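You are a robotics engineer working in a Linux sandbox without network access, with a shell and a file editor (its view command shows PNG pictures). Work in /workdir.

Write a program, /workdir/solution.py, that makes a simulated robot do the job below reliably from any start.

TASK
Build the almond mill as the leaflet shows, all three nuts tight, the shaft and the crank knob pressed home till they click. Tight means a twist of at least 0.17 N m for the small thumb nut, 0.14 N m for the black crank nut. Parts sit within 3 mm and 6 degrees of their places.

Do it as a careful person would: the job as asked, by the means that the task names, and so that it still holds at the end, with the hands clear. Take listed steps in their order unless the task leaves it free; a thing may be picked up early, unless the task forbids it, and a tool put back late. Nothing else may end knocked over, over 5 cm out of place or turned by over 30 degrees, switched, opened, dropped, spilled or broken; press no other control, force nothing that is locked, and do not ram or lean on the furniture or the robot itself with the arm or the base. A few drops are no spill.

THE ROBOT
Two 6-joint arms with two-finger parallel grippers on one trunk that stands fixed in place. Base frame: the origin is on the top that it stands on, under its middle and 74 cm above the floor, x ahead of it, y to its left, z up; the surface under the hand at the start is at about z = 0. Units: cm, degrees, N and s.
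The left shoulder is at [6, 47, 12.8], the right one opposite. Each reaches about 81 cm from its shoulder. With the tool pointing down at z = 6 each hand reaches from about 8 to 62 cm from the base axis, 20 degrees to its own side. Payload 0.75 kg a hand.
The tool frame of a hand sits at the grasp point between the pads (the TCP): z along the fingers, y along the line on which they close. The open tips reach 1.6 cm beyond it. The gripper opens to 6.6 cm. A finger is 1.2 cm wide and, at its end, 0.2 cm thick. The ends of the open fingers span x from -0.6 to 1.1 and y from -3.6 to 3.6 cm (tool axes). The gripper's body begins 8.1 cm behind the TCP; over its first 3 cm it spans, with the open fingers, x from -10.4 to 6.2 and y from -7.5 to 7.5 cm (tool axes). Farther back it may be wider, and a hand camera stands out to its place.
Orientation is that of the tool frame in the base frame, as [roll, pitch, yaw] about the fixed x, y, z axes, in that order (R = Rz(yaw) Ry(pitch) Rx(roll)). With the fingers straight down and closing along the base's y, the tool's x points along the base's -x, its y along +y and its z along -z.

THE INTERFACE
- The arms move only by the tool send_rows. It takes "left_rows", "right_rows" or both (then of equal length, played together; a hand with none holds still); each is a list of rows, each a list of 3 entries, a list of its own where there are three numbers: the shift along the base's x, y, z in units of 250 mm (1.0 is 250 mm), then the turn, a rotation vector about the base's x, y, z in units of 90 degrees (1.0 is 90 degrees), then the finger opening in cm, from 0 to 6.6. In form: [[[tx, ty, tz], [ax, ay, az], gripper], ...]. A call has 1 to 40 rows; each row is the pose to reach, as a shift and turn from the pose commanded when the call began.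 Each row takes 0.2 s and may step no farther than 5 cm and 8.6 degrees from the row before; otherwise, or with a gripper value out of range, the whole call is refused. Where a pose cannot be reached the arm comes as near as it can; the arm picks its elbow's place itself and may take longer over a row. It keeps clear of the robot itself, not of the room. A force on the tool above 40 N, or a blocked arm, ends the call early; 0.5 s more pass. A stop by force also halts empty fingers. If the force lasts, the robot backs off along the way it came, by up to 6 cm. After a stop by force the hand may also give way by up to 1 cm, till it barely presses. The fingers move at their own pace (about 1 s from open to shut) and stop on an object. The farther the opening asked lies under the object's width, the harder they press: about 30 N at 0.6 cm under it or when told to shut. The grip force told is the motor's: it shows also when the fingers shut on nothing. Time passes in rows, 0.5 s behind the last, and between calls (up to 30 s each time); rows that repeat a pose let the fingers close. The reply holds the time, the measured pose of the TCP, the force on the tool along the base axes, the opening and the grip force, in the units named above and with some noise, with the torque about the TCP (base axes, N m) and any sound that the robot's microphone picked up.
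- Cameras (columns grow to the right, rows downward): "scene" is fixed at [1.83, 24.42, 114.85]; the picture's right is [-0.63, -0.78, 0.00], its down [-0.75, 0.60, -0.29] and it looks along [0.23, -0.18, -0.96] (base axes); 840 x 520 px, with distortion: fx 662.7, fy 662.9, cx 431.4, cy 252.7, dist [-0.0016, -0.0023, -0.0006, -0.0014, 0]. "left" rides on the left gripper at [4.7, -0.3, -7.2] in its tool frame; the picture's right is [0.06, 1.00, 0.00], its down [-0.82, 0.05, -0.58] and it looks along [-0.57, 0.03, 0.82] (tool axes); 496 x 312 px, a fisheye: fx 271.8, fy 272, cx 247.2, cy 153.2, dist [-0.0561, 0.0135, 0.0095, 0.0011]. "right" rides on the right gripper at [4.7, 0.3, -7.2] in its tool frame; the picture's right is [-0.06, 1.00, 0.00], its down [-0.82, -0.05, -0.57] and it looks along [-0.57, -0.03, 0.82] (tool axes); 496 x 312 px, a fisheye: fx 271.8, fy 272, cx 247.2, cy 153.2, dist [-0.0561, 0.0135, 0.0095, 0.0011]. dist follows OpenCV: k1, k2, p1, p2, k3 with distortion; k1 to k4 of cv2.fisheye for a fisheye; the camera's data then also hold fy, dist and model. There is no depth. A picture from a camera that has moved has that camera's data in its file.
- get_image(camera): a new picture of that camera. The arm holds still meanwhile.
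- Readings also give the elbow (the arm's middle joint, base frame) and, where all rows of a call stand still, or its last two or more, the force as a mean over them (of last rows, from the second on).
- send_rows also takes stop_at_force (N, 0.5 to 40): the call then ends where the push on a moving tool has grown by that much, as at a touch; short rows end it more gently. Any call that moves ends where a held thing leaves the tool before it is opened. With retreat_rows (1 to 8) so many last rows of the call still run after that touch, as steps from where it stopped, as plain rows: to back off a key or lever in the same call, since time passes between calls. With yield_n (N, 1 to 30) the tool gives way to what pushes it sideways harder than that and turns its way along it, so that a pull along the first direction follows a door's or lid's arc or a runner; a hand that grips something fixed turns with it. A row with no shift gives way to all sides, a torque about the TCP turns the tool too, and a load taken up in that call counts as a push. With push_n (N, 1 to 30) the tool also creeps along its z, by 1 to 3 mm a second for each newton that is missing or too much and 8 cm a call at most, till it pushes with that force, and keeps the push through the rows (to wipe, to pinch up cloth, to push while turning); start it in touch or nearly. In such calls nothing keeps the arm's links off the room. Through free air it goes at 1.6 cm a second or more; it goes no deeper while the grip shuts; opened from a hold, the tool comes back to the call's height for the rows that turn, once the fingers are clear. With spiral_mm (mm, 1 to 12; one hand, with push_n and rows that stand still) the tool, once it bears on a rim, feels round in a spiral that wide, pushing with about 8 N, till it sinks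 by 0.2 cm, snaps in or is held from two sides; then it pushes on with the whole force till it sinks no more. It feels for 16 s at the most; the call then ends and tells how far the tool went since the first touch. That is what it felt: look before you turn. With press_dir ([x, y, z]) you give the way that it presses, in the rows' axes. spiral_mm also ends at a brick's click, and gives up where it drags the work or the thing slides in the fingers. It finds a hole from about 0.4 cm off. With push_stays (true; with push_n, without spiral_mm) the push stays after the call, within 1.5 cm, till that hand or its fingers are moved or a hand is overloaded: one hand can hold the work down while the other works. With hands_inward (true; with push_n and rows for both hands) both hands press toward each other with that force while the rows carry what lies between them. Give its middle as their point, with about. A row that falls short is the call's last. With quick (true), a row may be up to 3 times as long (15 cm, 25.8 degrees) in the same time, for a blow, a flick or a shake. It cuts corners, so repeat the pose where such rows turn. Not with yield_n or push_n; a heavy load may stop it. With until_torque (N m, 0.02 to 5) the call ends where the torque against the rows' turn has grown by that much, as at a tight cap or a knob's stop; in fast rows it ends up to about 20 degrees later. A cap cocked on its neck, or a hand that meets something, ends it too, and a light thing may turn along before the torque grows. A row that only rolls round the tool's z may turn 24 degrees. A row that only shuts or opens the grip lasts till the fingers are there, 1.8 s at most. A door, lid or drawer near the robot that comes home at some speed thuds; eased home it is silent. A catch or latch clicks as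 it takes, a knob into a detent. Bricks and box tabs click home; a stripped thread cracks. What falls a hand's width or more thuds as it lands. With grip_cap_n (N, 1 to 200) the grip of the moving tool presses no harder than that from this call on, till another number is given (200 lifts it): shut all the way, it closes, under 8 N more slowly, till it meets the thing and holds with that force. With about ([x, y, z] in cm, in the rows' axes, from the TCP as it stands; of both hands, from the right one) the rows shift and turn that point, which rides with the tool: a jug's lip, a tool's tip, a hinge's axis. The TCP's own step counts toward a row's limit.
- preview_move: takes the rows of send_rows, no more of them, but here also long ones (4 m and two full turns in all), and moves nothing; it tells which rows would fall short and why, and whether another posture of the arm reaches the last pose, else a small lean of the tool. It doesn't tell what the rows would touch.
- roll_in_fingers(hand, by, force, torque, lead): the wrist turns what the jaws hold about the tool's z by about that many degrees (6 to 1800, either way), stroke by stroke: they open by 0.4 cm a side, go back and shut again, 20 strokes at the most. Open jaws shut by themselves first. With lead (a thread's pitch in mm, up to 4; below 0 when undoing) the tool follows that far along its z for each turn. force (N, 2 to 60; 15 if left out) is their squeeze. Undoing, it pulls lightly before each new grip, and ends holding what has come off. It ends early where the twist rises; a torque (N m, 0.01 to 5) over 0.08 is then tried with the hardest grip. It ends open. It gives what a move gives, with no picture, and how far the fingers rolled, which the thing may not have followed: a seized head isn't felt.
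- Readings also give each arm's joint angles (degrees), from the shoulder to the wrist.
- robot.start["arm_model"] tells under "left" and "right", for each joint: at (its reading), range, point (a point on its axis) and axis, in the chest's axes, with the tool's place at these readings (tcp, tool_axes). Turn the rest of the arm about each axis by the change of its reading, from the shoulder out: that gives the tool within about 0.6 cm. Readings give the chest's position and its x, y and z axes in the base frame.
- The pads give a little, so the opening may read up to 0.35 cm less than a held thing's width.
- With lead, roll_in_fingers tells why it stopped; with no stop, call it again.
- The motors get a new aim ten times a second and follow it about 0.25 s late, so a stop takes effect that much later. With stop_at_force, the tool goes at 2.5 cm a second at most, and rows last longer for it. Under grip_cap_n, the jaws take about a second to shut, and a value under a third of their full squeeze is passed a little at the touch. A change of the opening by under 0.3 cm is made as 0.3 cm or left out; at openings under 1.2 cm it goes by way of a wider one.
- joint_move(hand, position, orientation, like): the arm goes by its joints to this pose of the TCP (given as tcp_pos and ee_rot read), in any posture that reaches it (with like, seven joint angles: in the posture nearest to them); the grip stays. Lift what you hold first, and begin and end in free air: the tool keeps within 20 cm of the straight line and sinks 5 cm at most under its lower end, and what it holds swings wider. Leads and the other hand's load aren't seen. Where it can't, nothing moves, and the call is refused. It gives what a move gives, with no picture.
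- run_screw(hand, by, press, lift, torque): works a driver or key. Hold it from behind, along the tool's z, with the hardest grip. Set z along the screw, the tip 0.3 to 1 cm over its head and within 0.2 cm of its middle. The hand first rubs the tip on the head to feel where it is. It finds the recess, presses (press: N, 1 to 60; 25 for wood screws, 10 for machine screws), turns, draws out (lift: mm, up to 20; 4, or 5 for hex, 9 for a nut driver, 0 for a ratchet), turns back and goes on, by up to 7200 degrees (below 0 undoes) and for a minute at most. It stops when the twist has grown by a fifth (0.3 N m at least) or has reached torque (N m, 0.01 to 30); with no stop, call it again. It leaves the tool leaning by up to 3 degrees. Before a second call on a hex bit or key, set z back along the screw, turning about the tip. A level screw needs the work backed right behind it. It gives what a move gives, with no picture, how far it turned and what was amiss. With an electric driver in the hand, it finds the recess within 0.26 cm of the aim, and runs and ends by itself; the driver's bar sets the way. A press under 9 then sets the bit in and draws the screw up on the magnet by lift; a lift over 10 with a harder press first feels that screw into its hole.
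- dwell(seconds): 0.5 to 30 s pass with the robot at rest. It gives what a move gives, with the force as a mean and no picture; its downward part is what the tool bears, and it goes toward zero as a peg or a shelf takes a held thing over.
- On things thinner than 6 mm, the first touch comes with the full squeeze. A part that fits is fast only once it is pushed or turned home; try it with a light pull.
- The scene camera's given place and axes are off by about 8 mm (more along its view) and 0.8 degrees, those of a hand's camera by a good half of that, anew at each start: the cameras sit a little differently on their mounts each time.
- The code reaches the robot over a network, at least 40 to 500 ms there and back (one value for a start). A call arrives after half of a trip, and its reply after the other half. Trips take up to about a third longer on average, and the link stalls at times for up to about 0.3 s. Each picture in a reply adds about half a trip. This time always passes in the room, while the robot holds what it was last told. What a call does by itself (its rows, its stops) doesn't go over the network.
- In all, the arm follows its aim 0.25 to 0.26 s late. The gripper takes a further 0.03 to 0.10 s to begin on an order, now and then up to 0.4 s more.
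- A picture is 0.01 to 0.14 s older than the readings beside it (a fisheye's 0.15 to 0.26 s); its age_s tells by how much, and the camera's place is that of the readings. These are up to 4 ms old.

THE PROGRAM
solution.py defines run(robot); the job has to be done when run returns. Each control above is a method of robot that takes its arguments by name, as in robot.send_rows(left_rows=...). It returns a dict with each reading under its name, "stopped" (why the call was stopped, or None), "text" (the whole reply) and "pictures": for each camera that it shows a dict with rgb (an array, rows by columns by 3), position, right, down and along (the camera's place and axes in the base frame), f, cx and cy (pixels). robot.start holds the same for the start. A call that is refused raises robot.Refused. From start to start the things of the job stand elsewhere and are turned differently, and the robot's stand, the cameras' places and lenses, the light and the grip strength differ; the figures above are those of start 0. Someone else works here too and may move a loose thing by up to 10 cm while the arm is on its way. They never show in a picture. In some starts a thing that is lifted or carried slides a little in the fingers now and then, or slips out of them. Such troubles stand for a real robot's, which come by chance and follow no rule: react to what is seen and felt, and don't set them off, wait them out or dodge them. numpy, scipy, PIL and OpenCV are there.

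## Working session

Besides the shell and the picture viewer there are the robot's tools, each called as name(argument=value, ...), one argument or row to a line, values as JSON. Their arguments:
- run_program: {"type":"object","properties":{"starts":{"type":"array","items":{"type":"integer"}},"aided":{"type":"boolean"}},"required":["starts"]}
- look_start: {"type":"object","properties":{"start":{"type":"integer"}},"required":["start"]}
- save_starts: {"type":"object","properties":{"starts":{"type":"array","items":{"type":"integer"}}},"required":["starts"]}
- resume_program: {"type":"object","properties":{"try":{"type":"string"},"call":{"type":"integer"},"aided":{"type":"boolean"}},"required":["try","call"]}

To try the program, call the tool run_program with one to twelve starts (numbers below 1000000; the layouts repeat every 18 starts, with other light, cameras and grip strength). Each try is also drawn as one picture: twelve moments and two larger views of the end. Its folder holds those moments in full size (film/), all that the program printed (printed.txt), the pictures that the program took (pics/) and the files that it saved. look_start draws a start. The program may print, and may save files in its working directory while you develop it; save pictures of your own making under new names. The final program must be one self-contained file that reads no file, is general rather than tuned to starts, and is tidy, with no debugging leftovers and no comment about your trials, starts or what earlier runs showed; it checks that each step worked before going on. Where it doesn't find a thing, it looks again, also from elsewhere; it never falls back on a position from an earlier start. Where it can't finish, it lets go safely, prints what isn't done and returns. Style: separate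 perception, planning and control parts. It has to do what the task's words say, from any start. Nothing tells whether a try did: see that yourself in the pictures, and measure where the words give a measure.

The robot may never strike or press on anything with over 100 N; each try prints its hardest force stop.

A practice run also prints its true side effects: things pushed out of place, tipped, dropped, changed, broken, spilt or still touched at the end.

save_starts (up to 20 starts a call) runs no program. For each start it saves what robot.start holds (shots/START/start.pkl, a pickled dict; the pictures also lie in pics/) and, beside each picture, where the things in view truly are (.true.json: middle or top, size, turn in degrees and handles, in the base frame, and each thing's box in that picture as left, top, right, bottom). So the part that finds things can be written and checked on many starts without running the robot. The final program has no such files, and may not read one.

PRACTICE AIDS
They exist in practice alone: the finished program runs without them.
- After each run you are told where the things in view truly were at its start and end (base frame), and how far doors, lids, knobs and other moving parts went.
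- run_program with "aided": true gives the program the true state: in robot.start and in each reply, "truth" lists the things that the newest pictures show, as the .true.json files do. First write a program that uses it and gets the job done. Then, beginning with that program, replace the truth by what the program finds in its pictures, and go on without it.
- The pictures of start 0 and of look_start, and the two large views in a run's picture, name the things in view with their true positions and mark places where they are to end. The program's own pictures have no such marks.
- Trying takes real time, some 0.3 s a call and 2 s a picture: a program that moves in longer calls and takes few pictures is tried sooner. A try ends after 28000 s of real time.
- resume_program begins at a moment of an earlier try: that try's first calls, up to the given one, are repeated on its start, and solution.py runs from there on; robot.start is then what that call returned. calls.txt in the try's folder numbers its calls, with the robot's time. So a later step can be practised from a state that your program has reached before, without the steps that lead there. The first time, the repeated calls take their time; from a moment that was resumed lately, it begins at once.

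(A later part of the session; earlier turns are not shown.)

resume_program(
  try="016_start0",
  call=251,
  aided=true,
)

```text
start 0: the program ran to its end; ended at 526 s after 56 calls; force stops 0; side effects: none; picture: runs/017_start0/film.png
truly, at the start (base frame, cm): mill base middle [35.1, 9.7, 4.5], turned -81.0 degrees; side panel middle [40.6, 26.5, 2.9], turned -90.0 degrees; side panel middle [44.6, 26.5, 2.9], turned -90.0 degrees; side panel middle [48.6, 26.5, 2.9], turned -90.0 degrees; meal drawer middle [14.6, 11.1, 2.4], turned -176.0 degrees; green deck plate middle [44.7, 48.4, 1.1], turned -112.0 degrees; cone burr middle [42.8, -15.3, 1.1], turned -162.0 degrees; ring burr middle [15.8, -8.7, 1.1], turned -176.0 degrees; feed worm middle [24.7, -25.8, 1.1], turned -54.0 degrees; copper hopper middle [53.8, -20.3, 2.4], turned 97.0 degrees; black bridge middle [39.4, -25.7, 0.7], turned 146.0 degrees; brass bush middle [49.2, 7.3, 0.8], turned 128.0 degrees; mill crank middle [13.9, -1.2, 1.1], turned 178.0 degrees; copper spacer middle [18.5, -27.5, 0.4], turned 46.0 degrees; small thumb nut middle [12.6, 36.4, 0.8], turned -168.0 degrees; small thumb nut middle [22.8, 31.7, 0.8], turned -32.0 degrees
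truly, at the end (base frame, cm): mill base middle [35.1, 9.7, 4.5], turned -81.0 degrees; side panel middle [36.0, 4.5, 4.1], turned 9.0 degrees; meal drawer middle [33.6, 9.7, 4.0], turned -81.0 degrees; green deck plate middle [35.1, 9.7, 7.7], turned 98.0 degrees; cone burr middle [42.8, -15.3, 1.1], turned -162.0 degrees; ring burr middle [15.8, -8.7, 1.1], turned -176.0 degrees; feed worm middle [24.7, -25.8, 1.1], turned -54.0 degrees; copper hopper middle [53.8, -20.3, 2.4], turned 97.0 degrees; black bridge middle [39.4, -25.7, 0.7], turned 146.0 degrees; brass bush middle [49.2, 7.3, 0.8], turned 128.0 degrees; mill crank middle [13.9, -1.2, 1.1], turned 178.0 degrees; copper spacer middle [18.5, -27.5, 0.4], turned 46.0 degrees; small thumb nut middle [12.6, 36.4, 0.8], turned -168.0 degrees; small thumb nut middle [41.4, 5.1, 8.3], turned -74.0 degrees; mill shaft middle [47.6, -3.5, 6.1], turned -90.0 degrees; black crank nut middle [33.4, 24.0, 0.8], turned -52.0 degrees
```

```bash
cd /workdir; d=$(ls -d runs/* | tail -1); echo $d; grep -v '\. send l [0-9]*  t' $d/log.txt | grep -v 'grip_cap\|join' | cut -c1-400; grep -i 'sound\|crack\|click' $d/log.txt
```

```text
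runs/017_start0
[11] turn 0 [ 0.01 -0.08  0.19] [0.11 0.35 0.38 0.1  0.05 0.27] 0.14 2.38 ([41.4, 5.1, 8.4], -18.0, 0) ([35.1, 9.7, 4.5], -81.0, 0)
[12] turn 1 [ 0.01 -0.08  0.19] [0.11 0.35 0.38 0.1  0.05 0.17] 0.13 2.38 ([41.4, 5.1, 8.4], -21.0, 0) ([35.1, 9.7, 4.5], -81.0, 0)
[13] turn 2 [ 0.01 -0.08  0.19] [ 0.11  0.24  0.57  0.1  -0.14  0.37] 0.11 2.38 ([41.4, 5.1, 8.4], -24.0, 0) ([35.1, 9.7, 4.5], -81.0, 0)
[14] turn 3 [ 0.01 -0.08  0.18] [0.08 0.34 0.36 0.2  0.07 0.24] 0.12 2.38 ([41.4, 5.1, 8.4], -27.0, 0) ([35.1, 9.7, 4.5], -81.0, 0)
[15] turn 4 [ 0.01 -0.08  0.18] [ 0.08  0.23  0.56  0.2  -0.12  0.24] 0.12 2.38 ([41.4, 5.1, 8.4], -30.0, 0) ([35.1, 9.7, 4.5], -81.0, 0)
[16] turn 5 [ 0.01 -0.08  0.18] [0.08 0.34 0.36 0.2  0.07 0.34] 0.09 2.38 ([41.4, 5.1, 8.4], -33.0, 0) ([35.1, 9.7, 4.5], -81.0, 0)
[17] turn 6 [ 0.01 -0.08  0.18] [0.08 0.34 0.36 0.2  0.07 0.34] 0.09 2.38 ([41.4, 5.1, 8.4], -36.0, 0) ([35.1, 9.7, 4.5], -81.0, 0)
[18] turn 7 [ 0.01 -0.08  0.18] [ 0.08  0.12  0.76  0.2  -0.31  0.44] 0.11 2.38 ([41.4, 5.1, 8.4], -38.0, 0) ([35.1, 9.7, 4.5], -81.0, 0)
[19] turn 8 [ 0.01 -0.09  0.18] [0.04 0.34 0.36 0.3  0.07 0.4 ] 0.19 2.38 ([41.4, 5.1, 8.4], -41.0, 0) ([35.1, 9.7, 4.5], -81.0, 0)
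[20] turn 9 [ 0.01 -0.09  0.18] [0.04 0.33 0.36 0.3  0.07 0.6 ] 0.22 2.38 ([41.4, 5.1, 8.3], -44.0, 0) ([35.1, 9.7, 4.5], -81.0, 0)
[21] turn 10 [ 0.01 -0.08  0.18] [ 0.04  0.12  0.76  0.3  -0.31  0.4 ] 0.25 2.38 ([41.4, 5.1, 8.3], -47.0, 0) ([35.1, 9.7, 4.5], -81.0, 0)
[22] turn 11 [ 0.01 -0.08  0.17] [ 0.04  0.22  0.55  0.3  -0.11  0.6 ] 0.24 2.38 ([41.4, 5.1, 8.3], -50.0, 0) ([35.1, 9.7, 4.5], -81.0, 0)
[23] turn 12 [ 0.01 -0.09  0.18] [0.04 0.33 0.35 0.3  0.08 0.8 ] 0.31 2.38 ([41.4, 5.1, 8.3], -53.0, 0) ([35.1, 9.7, 4.5], -81.0, 0)
[24] turn 13 [ 0.02 -0.08  0.18] [ 0.03  0.23  0.54  0.3  -0.1   0.69] 0.28 2.38 ([41.4, 5.1, 8.3], -54.0, 0) ([35.1, 9.7, 4.5], -81.0, 0)
[25] turn 14 [-0.01 -0.11  0.17] [ 0.08  0.19  0.6   0.3  -0.13  0.54] 0.26 2.38 ([41.4, 5.1, 8.3], -54.0, 0) ([35.1, 9.7, 4.5], -81.0, 0)
[26] turn 15 [ 0.   -0.1   0.17] [ 0.06  0.19  0.59  0.3  -0.13  0.42] 0.17 2.38 ([41.4, 5.1, 8.3], -55.0, 0) ([35.1, 9.7, 4.5], -81.0, 0)
[27] turn 16 [-0.04 -0.15  0.17] [ 0.12  0.18  0.61  0.3  -0.12  0.38] 0.05 2.35 ([41.4, 5.1, 8.3], -55.0, 0) ([35.1, 9.7, 4.5], -81.0, 0)
[28] turn 17 [-0.07 -0.17  0.16] [ 0.16  0.19  0.58  0.3  -0.11  0.42] 0.18 2.34 ([41.4, 5.1, 8.3], -55.0, 0) ([35.1, 9.7, 4.5], -81.0, 0)
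[29] turn 18 [-0.07 -0.18  0.15] [ 0.17  0.16  0.61  0.3  -0.11  0.53] 0.24 2.34 ([41.4, 5.1, 8.3], -55.0, 0) ([35.1, 9.7, 4.5], -81.0, 0)
[30] turn 19 [-0.07 -0.17  0.14] [ 0.16  0.05  0.79  0.3  -0.29  0.72] 0.29 2.34 ([41.4, 5.1, 8.3], -55.0, 0) ([35.1, 9.7, 4.5], -81.0, 0)
[31] turn 20 [-0.06 -0.15  0.14] [ 0.14  0.08  0.74  0.3  -0.26  0.9 ] 0.32 2.34 ([41.4, 5.1, 8.3], -57.0, 0) ([35.1, 9.7, 4.5], -81.0, 0)
[32] turn 21 [-0.07 -0.16  0.13] [ 0.16  0.07  0.73  0.3  -0.25  0.82] 0.36 2.34 ([41.4, 5.1, 8.3], -58.0, 0) ([35.1, 9.7, 4.5], -81.0, 0)
[33] turn 22 [-0.07 -0.16  0.13] [ 0.16  0.07  0.73  0.3  -0.25  0.92] 0.36 2.34 ([41.4, 5.1, 8.3], -60.0, 0) ([35.1, 9.7, 4.5], -81.0, 0)
[34] turn 23 [-0.09 -0.17  0.14] [ 0.18  0.09  0.71  0.3  -0.24  0.84] 0.36 2.35 ([41.4, 5.1, 8.3], -61.0, 0) ([35.1, 9.7, 4.5], -81.0, 0)
[35] turn 24 [-0.14 -0.2   0.13] [ 0.24  0.25  0.41  0.3  -0.    0.89] 0.36 2.37 ([41.4, 5.1, 8.3], -61.0, 0) ([35.1, 9.7, 4.5], -81.0, 0)
[36] turn 25 [-0.24 -0.22  0.15] [ 0.33  0.29  0.35  0.3  -0.09  0.59] 0.16 2.35 ([41.4, 5.1, 8.3], -61.0, 0) ([35.1, 9.7, 4.5], -81.0, 0)
[37] turn 26 [-0.28 -0.23  0.13] [ 0.33  0.23  0.41  0.4  -0.19  0.79] 0.33 2.34 ([41.4, 5.1, 8.3], -61.0, 0) ([35.1, 9.7, 4.5], -81.0, 0)
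[38] turn 27 [-0.35 -0.23  0.12] [ 0.39  0.16  0.54  0.4  -0.44  0.45] 0.21 2.3 ([41.4, 5.1, 8.3], -62.0, 0) ([35.1, 9.7, 4.5], -81.0, 0)
[39] turn 28 [-0.43 -0.24  0.13] [ 0.46  0.07  0.71  0.4  -0.73  0.72] 0.25 2.27 ([41.4, 5.1, 8.3], -62.0, 0) ([35.1, 9.7, 4.5], -81.0, 0)
[40] turn 29 [-0.48 -0.24  0.12] [ 0.5   0.06  0.71  0.4  -0.82  0.76] 0.32 2.27 ([41.4, 5.1, 8.3], -62.0, 0) ([35.1, 9.7, 4.5], -81.0, 0)
[41] turn 30 [-0.54 -0.25  0.13] [ 0.56  0.05  0.75  0.4  -0.95  0.91] 0.33 2.27 ([41.4, 5.1, 8.3], -62.0, 0) ([35.1, 9.7, 4.5], -81.0, 0)
[42] turn 31 [-0.61 -0.2   0.11] [ 0.58  0.09  0.64  0.4  -1.07  0.94] 0.38 2.24 ([41.4, 5.1, 8.3], -62.0, 0) ([35.1, 9.7, 4.5], -81.0, 0)
[43] turn 32 [-0.63 -0.17  0.11] [ 0.58  0.09  0.63  0.4  -1.17  1.04] 0.5 2.22 ([41.4, 5.1, 8.3], -65.0, 0) ([35.1, 9.7, 4.5], -81.0, 0)
[44] turn 33 [-0.63 -0.15  0.11] [ 0.56  0.14  0.55  0.4  -1.13  1.22] 0.63 2.22 ([41.4, 5.1, 8.3], -67.0, 0) ([35.1, 9.7, 4.5], -81.0, 0)
[45] turn 34 [-0.65 -0.14  0.12] [ 0.57  0.1   0.64  0.4  -1.29  1.43] 0.64 2.22 ([41.4, 5.1, 8.3], -69.0, 0) ([35.1, 9.7, 4.5], -81.0, 0)
[46] turn 35 [-0.66 -0.11  0.12] [ 0.56  0.08  0.67  0.4  -1.4   1.52] 0.73 2.22 ([41.4, 5.1, 8.3], -72.0, 0) ([35.1, 9.7, 4.5], -81.0, 0)
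[47] turn 36 [-0.71 -0.05  0.14] [ 0.56  0.1   0.67  0.4  -1.62  0.62] 0.35 2.19 ([41.4, 5.1, 8.3], -73.0, 0) ([35.1, 9.7, 4.5], -81.0, 0)
[48] turn 37 [-0.76 -0.    0.14] [ 0.53 -0.    0.86  0.5  -2.    0.39] 0.21 2.13 ([41.4, 5.1, 8.3], -73.0, 0) ([35.1, 9.7, 4.5], -81.0, 0)
[49] turn 38 [-0.81  0.05  0.11] [ 0.54  0.21  0.41  0.5  -1.77  0.4 ] 0.3 2.1 ([41.4, 5.1, 8.3], -73.0, 0) ([35.1, 9.7, 4.5], -81.0, 0)
[50] turn 39 [-0.85  0.09  0.11] [ 0.55  0.17  0.48  0.5  -2.    0.71] 0.19 2.03 ([41.4, 5.1, 8.3], -73.0, 0) ([35.1, 9.7, 4.5], -81.0, 0)
[51] turn 40 [-0.89  0.13  0.11] [ 0.55  0.13  0.55  0.5  -2.23  1.01] 0.48 2.0 ([41.4, 5.1, 8.3], -73.0, 0) ([35.1, 9.7, 4.5], -81.0, 0)
[52] turn 41 [-0.93  0.18  0.11] [ 0.54  0.3   0.23  0.5  -2.08  1.1 ] 0.49 1.98 ([41.4, 5.1, 8.3], -73.0, 0) ([35.1, 9.7, 4.5], -81.0, 0)
[53] turn 42 [-0.95  0.24  0.1 ] [ 0.52  0.16  0.46  0.5  -2.47  0.58] 0.28 1.9 ([41.4, 5.1, 8.3], -73.0, 0) ([35.1, 9.7, 4.5], -81.0, 0)
[54] turn 43 [-0.98  0.31  0.14] [ 0.5   0.17  0.51  0.5  -2.73  0.46] 0.11 1.86 ([41.4, 5.1, 8.3], -73.0, 0) ([35.1, 9.7, 4.5], -81.0, 0)
[55] turn 44 [-0.99  0.38  0.14] [ 0.5   0.36  0.17  0.4  -2.58  0.46] 0.21 1.78 ([41.4, 5.1, 8.3], -74.0, 0) ([35.1, 9.7, 4.5], -81.0, 0)
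[56] ([41.4, 5.1, 8.3], -74.0, 0)
```

```bash
cd /workdir/dev && ls -la . src && cat mk.sh harness.py
```

```text
.:
total 844
drwxr-xr-x 3 agent agent   4096 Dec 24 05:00 .
drwxr-xr-x 8 agent agent   4096 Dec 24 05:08 ..
-rw-r--r-- 1 agent agent  44410 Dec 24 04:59 all.py
-rw-r--r-- 1 agent agent 109471 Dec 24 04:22 ba005.pkl
-rw-r--r-- 1 agent agent    453 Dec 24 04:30 cal0.pkl
-rw-r--r-- 1 agent agent   1264 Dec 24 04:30 cal0.py
-rw-r--r-- 1 agent agent    837 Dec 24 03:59 cam.py
-rw-r--r-- 1 agent agent    450 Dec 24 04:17 crop.py
-rw-r--r-- 1 agent agent   5440 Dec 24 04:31 dims.py
-rw-r--r-- 1 agent agent   1630 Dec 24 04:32 dims2.py
-rw-r--r-- 1 agent agent    717 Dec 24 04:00 e1.py
-rw-r--r-- 1 agent agent   1427 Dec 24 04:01 e2.py
-rw-r--r-- 1 agent agent   2150 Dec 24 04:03 e3.py
-rw-r--r-- 1 agent agent   1228 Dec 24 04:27 e4.py
-rw-r--r-- 1 agent agent   1115 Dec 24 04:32 fing.py
-rw-r--r-- 1 agent agent   2820 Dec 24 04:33 fing2.py
-rw-r--r-- 1 agent agent   1820 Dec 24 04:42 harness.py
-rw-r--r-- 1 agent agent   3402 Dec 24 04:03 lib0.py
-rw-r--r-- 1 agent agent   2234 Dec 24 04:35 load.py
-rwxr-xr-x 1 agent agent    131 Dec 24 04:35 mk.sh
-rw-r--r-- 1 agent agent    994 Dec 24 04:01 mont.py
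-rw-r--r-- 1 agent agent   1817 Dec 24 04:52 servo2.py
-rw-r--r-- 1 agent agent    463 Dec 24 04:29 servofit.py
-rw-r--r-- 1 agent agent   2005 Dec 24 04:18 sfm1.py
-rw-r--r-- 1 agent agent   2763 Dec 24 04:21 sfm2.py
-rw-r--r-- 1 agent agent   2886 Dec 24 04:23 sfm3.py
drwxr-xr-x 2 agent agent   4096 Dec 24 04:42 src
-rw-r--r-- 1 agent agent    351 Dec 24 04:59 t.py
-rw-r--r-- 1 agent agent 566801 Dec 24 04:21 tracks005.pkl
-rw-r--r-- 1 agent agent   2824 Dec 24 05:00 x0.py
-rw-r--r-- 1 agent agent    681 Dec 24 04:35 x1.py
-rw-r--r-- 1 agent agent   6794 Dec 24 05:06 x2.py
-rw-r--r-- 1 agent agent    645 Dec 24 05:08 x3.py
-rw-r--r-- 1 agent agent   1201 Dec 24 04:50 x4.py

src:
total 64
drwxr-xr-x 2 agent agent  4096 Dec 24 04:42 .
drwxr-xr-x 3 agent agent  4096 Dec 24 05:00 ..
-rw-r--r-- 1 agent agent  2929 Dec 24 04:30 00_geometry.py
-rw-r--r-- 1 agent agent  7524 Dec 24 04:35 10_solids.py
-rw-r--r-- 1 agent agent  3834 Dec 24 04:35 15_arm.py
-rw-r--r-- 1 agent agent  5305 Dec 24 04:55 17_parts.py
-rw-r--r-- 1 agent agent 12890 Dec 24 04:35 20_view.py
-rw-r--r-- 1 agent agent  5773 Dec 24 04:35 30_plan.py
-rw-r--r-- 1 agent agent  7634 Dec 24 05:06 40_control.py
#!/bin/bash
cd /workdir/dev; cat src/*.py "$@" > ../solution.py; python3 -m py_compile ../solution.py; rm -rf ../__pycache__; date

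# ---- development harness ----
import pickle as _pk, time as _time, os as _os
np.set_printoptions(precision=2,suppress=True,linewidth=170)
_LOG=open('log.txt','w'); _N=[0]; TRUTH=[]
def log(*a): print('[%d]'%_N[0],*a,file=_LOG,flush=True)
_call=Link.call
def _c(self,control,**k):
    r=_call(self,control,**k); _N[0]+=1
    if r.get('truth'): TRUTH[:]=r['truth']
    if control!='get_image':
        h=k.get('hand') or ('left' if 'left_rows' in k else 'right')
        extra=[l for l in r['text'].split('\n') if not l.startswith(('left_','right_','chest','time_s','left joints','right joints'))]
        log('   .',control[:4],h[0],len(k.get(h+'_rows',())),{a:b for a,b in k.items() if 'rows' not in a and a!='hand'} or '','t',r['time_s'],r[h+'_tcp_pos'],'F',r[h+'_wrist_force'],'Tz',r[h+'_ft_torque'][2],'w',r[h+'_gripper_width'],r[h+'_grip_force'],*extra)
    return r
Link.call=_c
_vi=View.__init__
def _v(self,picture,calibration,*a):
    _vi(self,picture,calibration,*a); self.n=_N[0]
    _pk.dump((picture,calibration.joints,calibration.mount,calibration.kinematics and calibration.kinematics.sign,a,list(TRUTH)),open('v%d.pkl'%_N[0],'wb'))
View.__init__=_v
def truth(kind,near=None):
    c=[t for t in TRUTH if t['name']==kind.name]
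    if not c: return None
    t=min(c,key=lambda t:norm(np.array(t['centre'])-near[:3,3]) if near is not None else 0)
    return t['centre'],t['yaw'],t['tilt']
def show(kind,pose): return '%s yaw %.1f tilt %.1f'%(apply(pose,(0,-.8,2.35) if kind is DRAWER else kind.shape.middle),yaw_of(pose),tilt_of(pose))
_li=Link.__init__
def _l(self,robot):
    _li(self,robot)
    if 'arm_model' not in self.readings: log('no arm model');self.readings['arm_model']=_pk.load(open('/workdir/shots/0/start.pkl','rb'))['arm_model']
    TRUTH[:]=robot.start.get('truth') or []
Link.__init__=_l
```

```bash
cd /workdir/dev && cat src/00_geometry.py src/10_solids.py src/15_arm.py
```

```text
"""Builds the almond mill of the leaflet with two soft arms and their hand cameras.

The file has five parts: geometry and models, perception, planning, control, and the job.
Lengths are in cm, angles in degrees, and poses are 4 x 4 matrices in the robot's base frame.
"""
import itertools
from dataclasses import dataclass, field
from functools import cached_property

import cv2
import numpy as np
from scipy.optimize import least_squares, linear_sum_assignment
from scipy.spatial import ConvexHull
from scipy.spatial.transform import Rotation

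# ======================================================================================
# GEOMETRY AND MODELS
# ======================================================================================

HANDS = ("left", "right")
UP = np.array([0.0, 0.0, 1.0])
DOWN = np.diag([-1.0, 1.0, -1.0, 1.0])


def shift(x=0.0, y=0.0, z=0.0):
    pose = np.eye(4)
    pose[:3, 3] = x, y, z
    return pose


def _turn(angle, i, j):
    pose = np.eye(4)
    c, s = np.cos(np.radians(angle)), np.sin(np.radians(angle))
    pose[i, i], pose[i, j], pose[j, i], pose[j, j] = c, -s, s, c
    return pose


def turn_x(angle):
    return _turn(angle, 1, 2)


def turn_y(angle):
    return _turn(angle, 2, 0)


def turn_z(angle):
    return _turn(angle, 0, 1)


def make_pose(position, rotation):
    pose = np.eye(4)
    pose[:3, :3], pose[:3, 3] = rotation, position
    return pose


def inverse(pose):
    return make_pose(-pose[:3, :3].T @ pose[:3, 3], pose[:3, :3].T)


def apply(pose, points):
    return np.asarray(points, float) @ pose[:3, :3].T + pose[:3, 3]


def twist(six):
    """The pose made of a shift and a rotation vector."""
    return make_pose(six[:3], cv2.Rodrigues(np.radians(np.asarray(six[3:], float)))[0])


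def rotation_between(start, end):
    return Rotation.from_matrix(end[:3, :3] @ start[:3, :3].T).as_rotvec(degrees=True)


def blend(start, end, share):
    turned = twist([0, 0, 0, *(rotation_between(start, end) * share)]) @ start
    return make_pose(start[:3, 3] + share * (end[:3, 3] - start[:3, 3]), turned[:3, :3])


def raised(pose, height):
    return shift(z=height) @ pose


def heading(vector):
    return float(np.degrees(np.arctan2(vector[1], vector[0])))


def yaw_of(pose):
    return heading(pose[:3, 0])


def tilt_of(pose):
    return float(np.degrees(np.arccos(np.clip(pose[2, 2], -1, 1))))


def upright(position, yaw=0.0):
    return shift(*position) @ turn_z(yaw)


def wrap(angle, period=360.0):
    return (angle + period / 2) % period - period / 2


def norm(vectors):
    return np.linalg.norm(vectors, axis=-1)


def unit(vectors):
    return vectors / np.maximum(norm(vectors), 1e-9)[..., None]


def flat_distance(a, b):
    return float(norm(a[:2, 3] - b[:2, 3]))


def circle(radius, count, z=0.0):
    angles = np.arange(count) * 2 * np.pi / count
    return np.c_[radius * np.cos(angles), radius * np.sin(angles), np.full(count, z)]


class Prism:
    """A polygon drawn up from one height to another, with round holes (x, y, radius)."""

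    def __init__(self, corners, bottom, top, holes=()):
        self.corners = np.array(corners, float)
        self.bottom, self.top, self.holes = bottom, top, holes
        self.sides = np.roll(self.corners, -1, 0) - self.corners

    def edges(self, eye, spacing):
        """Points along the edges, and the edges' directions there."""
        lines, rings = [], []
        for corner, side in zip(self.corners, self.sides):
            lines.append(((*corner, self.bottom), (*corner, self.top)))
            lines += [((*corner, z), (*(corner + side), z)) for z in (self.bottom, self.top)]
        for x, y, radius in self.holes:
            rings += [((x, y, z), radius) for z in (self.bottom, self.top)]
        return _sample_edges(lines, rings, spacing)

    def crossings(self, origins, rays):
        """Distances at which the rays meet each face; NaN where they miss it."""
        offset = self.corners[None] - origins[:, None, :2]
        across = rays[:, 0:1] * self.sides[:, 1] - rays[:, 1:2] * self.sides[:, 0] + 1e-12
        far = (offset[..., 0] * self.sides[:, 1] - offset[..., 1] * self.sides[:, 0]) / across
        along = (offset[..., 0] * rays[:, 1:2] - offset[..., 1] * rays[:, 0:1]) / across
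        z = origins[:, 2:] + far * rays[:, 2:]
        hit = (along >= 0) & (along <= 1) & (z >= self.bottom) & (z <= self.top)
        found = [np.where(hit, far, np.nan)]
        for level in (self.bottom, self.top):
            far = (level - origins[:, 2:]) / (rays[:, 2:] + 1e-12)
            inside = self._covers(origins[:, :2] + far * rays[:, :2])
            found.append(np.where(inside[:, None], far, np.nan))
        return np.hstack(found)

    def _covers(self, points):
        offset = points[:, None] - self.corners[None]
        share = offset[..., 1] / (self.sides[:, 1] + 1e-12)
        crossed = (share >= 0) & (share < 1) & (offset[..., 0] < share * self.sides[:, 0])
        inside = crossed.sum(1) % 2 == 1
        for x, y, radius in self.holes:
            inside &= norm(points - (x, y)) > radius
        return inside

    def hull(self):
        return np.array([(*c, z) for c in self.corners for z in (self.bottom, self.top)])

    def excess(self, points):
        """How far the points lie outside the bounding box, along each of its axes."""
        hull = self.hull()
        return np.maximum(hull.min(0) - points, points - hull.max(0))


class Lathe:
    """A closed profile of (radius, height) points, turned about an upright axis."""

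    def __init__(self, profile, x=0.0, y=0.0):
        self.profile = np.array(profile, float)
        self.centre = np.array([x, y, 0.0])
        self.steps = np.roll(self.profile, -1, 0) - self.profile

    def edges(self, eye, spacing):
        """Points along the rims and along the outline seen from the eye, with directions."""
        eye = eye - self.centre
        lines = []
        for (r, z), (dr, dz) in zip(self.profile, self.steps):
            if abs(dz) < 0.1 or r + dr / 2 < 0.01:
                continue
            cosine = (r + dr / dz * (eye[2] - z)) / max(norm(eye[:2]), 1e-6)
            for side in (-1, 1) if abs(cosine) < 1 else ():
                angle = np.arctan2(eye[1], eye[0]) + side * np.arccos(cosine)
                out = np.array([np.cos(angle), np.sin(angle), 0.0])
                start = self.centre + out * r + UP * z
                lines.append((start, start + out * dr + UP * dz))
        rings = [(self.centre + UP * z, r) for r, z in self.profile if r > 0]
        return _sample_edges(lines, rings, spacing)

    def crossings(self, origins, rays):
        """Distances at which the rays meet each face; NaN where they miss it."""
        origins = origins - self.centre
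        found = []
        for (r, z), (dr, dz) in zip(self.profile, self.steps):
            if r + dr / 2 < 0.01:
                continue
            if abs(dz) < 1e-6:
                far = (z - origins[:, 2]) / (rays[:, 2] + 1e-12)
                share = (norm(origins[:, :2] + far[:, None] * rays[:, :2]) - r) / dr
                found.append(np.where((share >= 0) & (share <= 1), far, np.nan))
                continue
            radius, growth = r + dr / dz * (origins[:, 2] - z), dr / dz * rays[:, 2]
            a = (rays[:, :2] ** 2).sum(1) - growth ** 2 + 1e-12
            b = (rays[:, :2] * origins[:, :2]).sum(1) - radius * growth
            square = b * b - a * ((origins[:, :2] ** 2).sum(1) - radius ** 2)
            for sign in (-1, 1):
                far = (sign * np.sqrt(np.abs(square)) - b) / a
                share = (origins[:, 2] + far * rays[:, 2] - z) / dz
                found.append(np.where((square > 0) & (share >= 0) & (share <= 1), far, np.nan))
        return np.array(found).T

    def hull(self):
        return np.vstack([circle(r, 12, z) for r, z in self.profile]) + self.centre

    def excess(self, points):
        """How far the points lie outside the bounding cylinder, across and along it."""
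        (radius, top), bottom = self.profile.max(0), self.profile[:, 1].min()
        return np.c_[norm(points[:, :2] - self.centre[:2]) - radius,
                     np.maximum(bottom - points[:, 2], points[:, 2] - top)]


def _sample_edges(lines, rings, spacing):
    points, directions = [], []
    for start, end in np.array(lines, float).reshape(-1, 2, 3):
        count = max(1, int(norm(end - start) / spacing))
        points.append(start + (end - start) * ((np.arange(count) + 0.5) / count)[:, None])
        directions.append(np.tile(unit(end - start), (count, 1)))
    for centre, radius in rings:
        out = circle(1.0, max(8, int(2 * np.pi * radius / spacing)))
        points.append(centre + out * radius)
        directions.append(np.c_[-out[:, 1], out[:, 0], out[:, 2]])
    return np.vstack(points), np.vstack(directions)


def block(x0, x1, y0, y1, bottom, top, holes=()):
    return Prism([(x0, y0), (x1, y0), (x1, y1), (x0, y1)], bottom, top, holes)


class Shape:
    """Solids that make up one part; its origin is in the middle of its foot."""

    def __init__(self, *solids):
        self.solids = solids
        self.hull = np.vstack([solid.hull() for solid in solids])
        self.low, self.high = self.hull.min(0), self.hull.max(0)
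        self.middle = (self.low + self.high) / 2
        self.radius = float(norm(self.hull[:, :2]).max())
        self.height = float(self.high[2])

    def edges(self, eye, spacing):
        points, directions = zip(*(solid.edges(eye, spacing) for solid in self.solids))
        return np.vstack(points), np.vstack(directions)

    def hides(self, points, eye):
        """Which of the points the shape keeps from the eye's sight."""
        rays, reach = unit(eye - points), norm(eye - points)
        hidden = np.zeros(len(points), bool)
        near = norm(np.cross(self.middle - points, rays)) < norm(self.high - self.middle)
        for solid in self.solids:
            test = np.flatnonzero(near & ~hidden)
            if len(test):
                far = solid.crossings(points[test], rays[test])
                hidden[test] = ((far > 0.06) & (far < reach[test, None])).any(1)
        return hidden

    def clearance(self, points):
        """Each point's distance from the shape's rough bounds; below zero inside them."""
        excesses = (solid.excess(points) for solid in self.solids)
        return np.min([norm(np.maximum(e, 0)) + np.minimum(e.max(1), 0) for e in excesses], 0)


class Kinematics:
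    """One arm's geometry. Its six angles: waist, shoulder, elbow, roll, pitch and twist."""

    def __init__(self, model, chest):
        points, at = np.array(model["point"]), model["at"]
        self.sign = float(np.sign(model["axis"][0][2]))
        self.shoulder = points[1] + chest
        upper = points[3] - points[1]
        self.upper, self.fore = norm(upper), norm(points[5] - points[3])
        self.hand = norm(np.array(model["tcp"]) - points[5])
        outward = turn_z(self.sign * at[0])[:3, 0]
        self.crook = heading((upper[2], upper @ outward)) - at[1]
        self.limits = np.array(model["range"])[[0, 1, 3, 4, 5, 6]]

    def angles(self, readings):
        sign = self.sign
        return np.array(readings)[[0, 1, 3, 4, 5, 6]] * (sign, 1, 1, sign, 1, sign)

    def elbow(self, angles):
        lean = turn_z(angles[0]) @ turn_y(angles[1] + self.crook)
        return self.shoulder + lean[:3, 2] * self.upper

    def forward(self, angles):
        forearm = turn_z(angles[0]) @ turn_y(angles[1] + angles[2]) @ shift(z=self.fore)
        wrist = turn_z(angles[3]) @ turn_y(angles[4]) @ turn_z(angles[5])
        return shift(*self.elbow(angles)) @ forearm @ wrist @ shift(z=self.hand)

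    def solve(self, pose):
        """The angles for a tool pose, elbow up and wrist bent down; None out of reach."""
        wrist = pose[:3, 3] - pose[:3, 2] * self.hand - self.shoulder
        span, a, b = norm(wrist), self.upper, self.fore
        if not 5 < span < a + b:
            return None
        waist, lean = heading(wrist), heading((wrist[2], norm(wrist[:2])))
        upper = lean - np.degrees(np.arccos((a * a + span * span - b * b) / (2 * a * span)))
        fore = lean + np.degrees(np.arccos((b * b + span * span - a * a) / (2 * b * span)))
        rest = (turn_z(waist) @ turn_y(fore))[:3, :3].T @ pose[:3, :3]
        return np.array([waist, upper - self.crook, fore - upper + self.crook,
                         heading(rest[:, 2]), tilt_of(rest), heading((-rest[2, 0], rest[2, 1]))])


# One finger in the tool's axes, with y counted outward from its pad: its blade, its root,
# and the three edges that its own camera sees against the background.
FINGER_BLADE = [(-0.2, 0, 1.6), (0.92, 0, 1.6), (-0.2, 0.17, 1.6), (0.92, 0.17, 1.6),
                (-2.25, 0.6, -4.2), (-2.25, 2.6, -4.2), (2.3, 0.65, -4.2), (2.1, 2.6, -4.2),
                (1.75, 2.05, -2.5)]
FINGER_ROOT = [(x, y, z) for y in (0.65, 2.62)
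               for x, z in ((2.2, -3.9), (2.7, -4.45), (2.8, -5.2), (2.3, -7.0), (-2.1, -7.0),
                            (-2.5, -5.0), (-2.25, -4.0))]
FINGER_EDGES = [((1.71, 2.01, -2.5), (0.89, 0.17, 1.6)), ((0.89, 0.01, 1.6), (-0.06, 0, 1.6)),
                ((-0.06, 0, 1.6), (-2.21, 0.6, -4.2))]
FINGER_HULLS = [ConvexHull(points).equations for points in (FINGER_BLADE, FINGER_ROOT)]
PAD = np.array([0.3, 0.0, 1.0])
WIDEST = 6.6

# The hand behind the fingers as boxes (x, y and z ranges): rail, motor, and the two cameras.
HAND_BOXES = [((-2.6, 2.3), (-7.5, 7.5), (-11.3, -8.1)), ((-3.4, 2.0), (-2.2, 2.2), (-21, -12)),
              ((2.8, 6.2), (-1.2, 1.2), (-9.0, -6.9)), ((-10.6, -3.4), (-2.3, 2.3), (-13, -9.6))]


def _grid(box, step):
    axes = [np.linspace(low, high, int(np.ceil((high - low) / step)) + 1) for low, high in box]
    return np.array(list(itertools.product(*axes)))


HAND_POINTS = np.vstack([_grid(box, 1.8) for box in HAND_BOXES])
FINGER_POINTS = np.vstack([np.linspace(FINGER_BLADE[tip], FINGER_BLADE[root], 6)
                           for tip, root in ((0, 4), (1, 6), (2, 5), (3, 7))] + [FINGER_ROOT])


def both_fingers(points, opening):
    """Points of one finger as those of both, in the tool's axes."""
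    points = np.array(points, float) + (0, opening / 2, 0)
    return np.concatenate([points, points * (1, -1, 1)])
```

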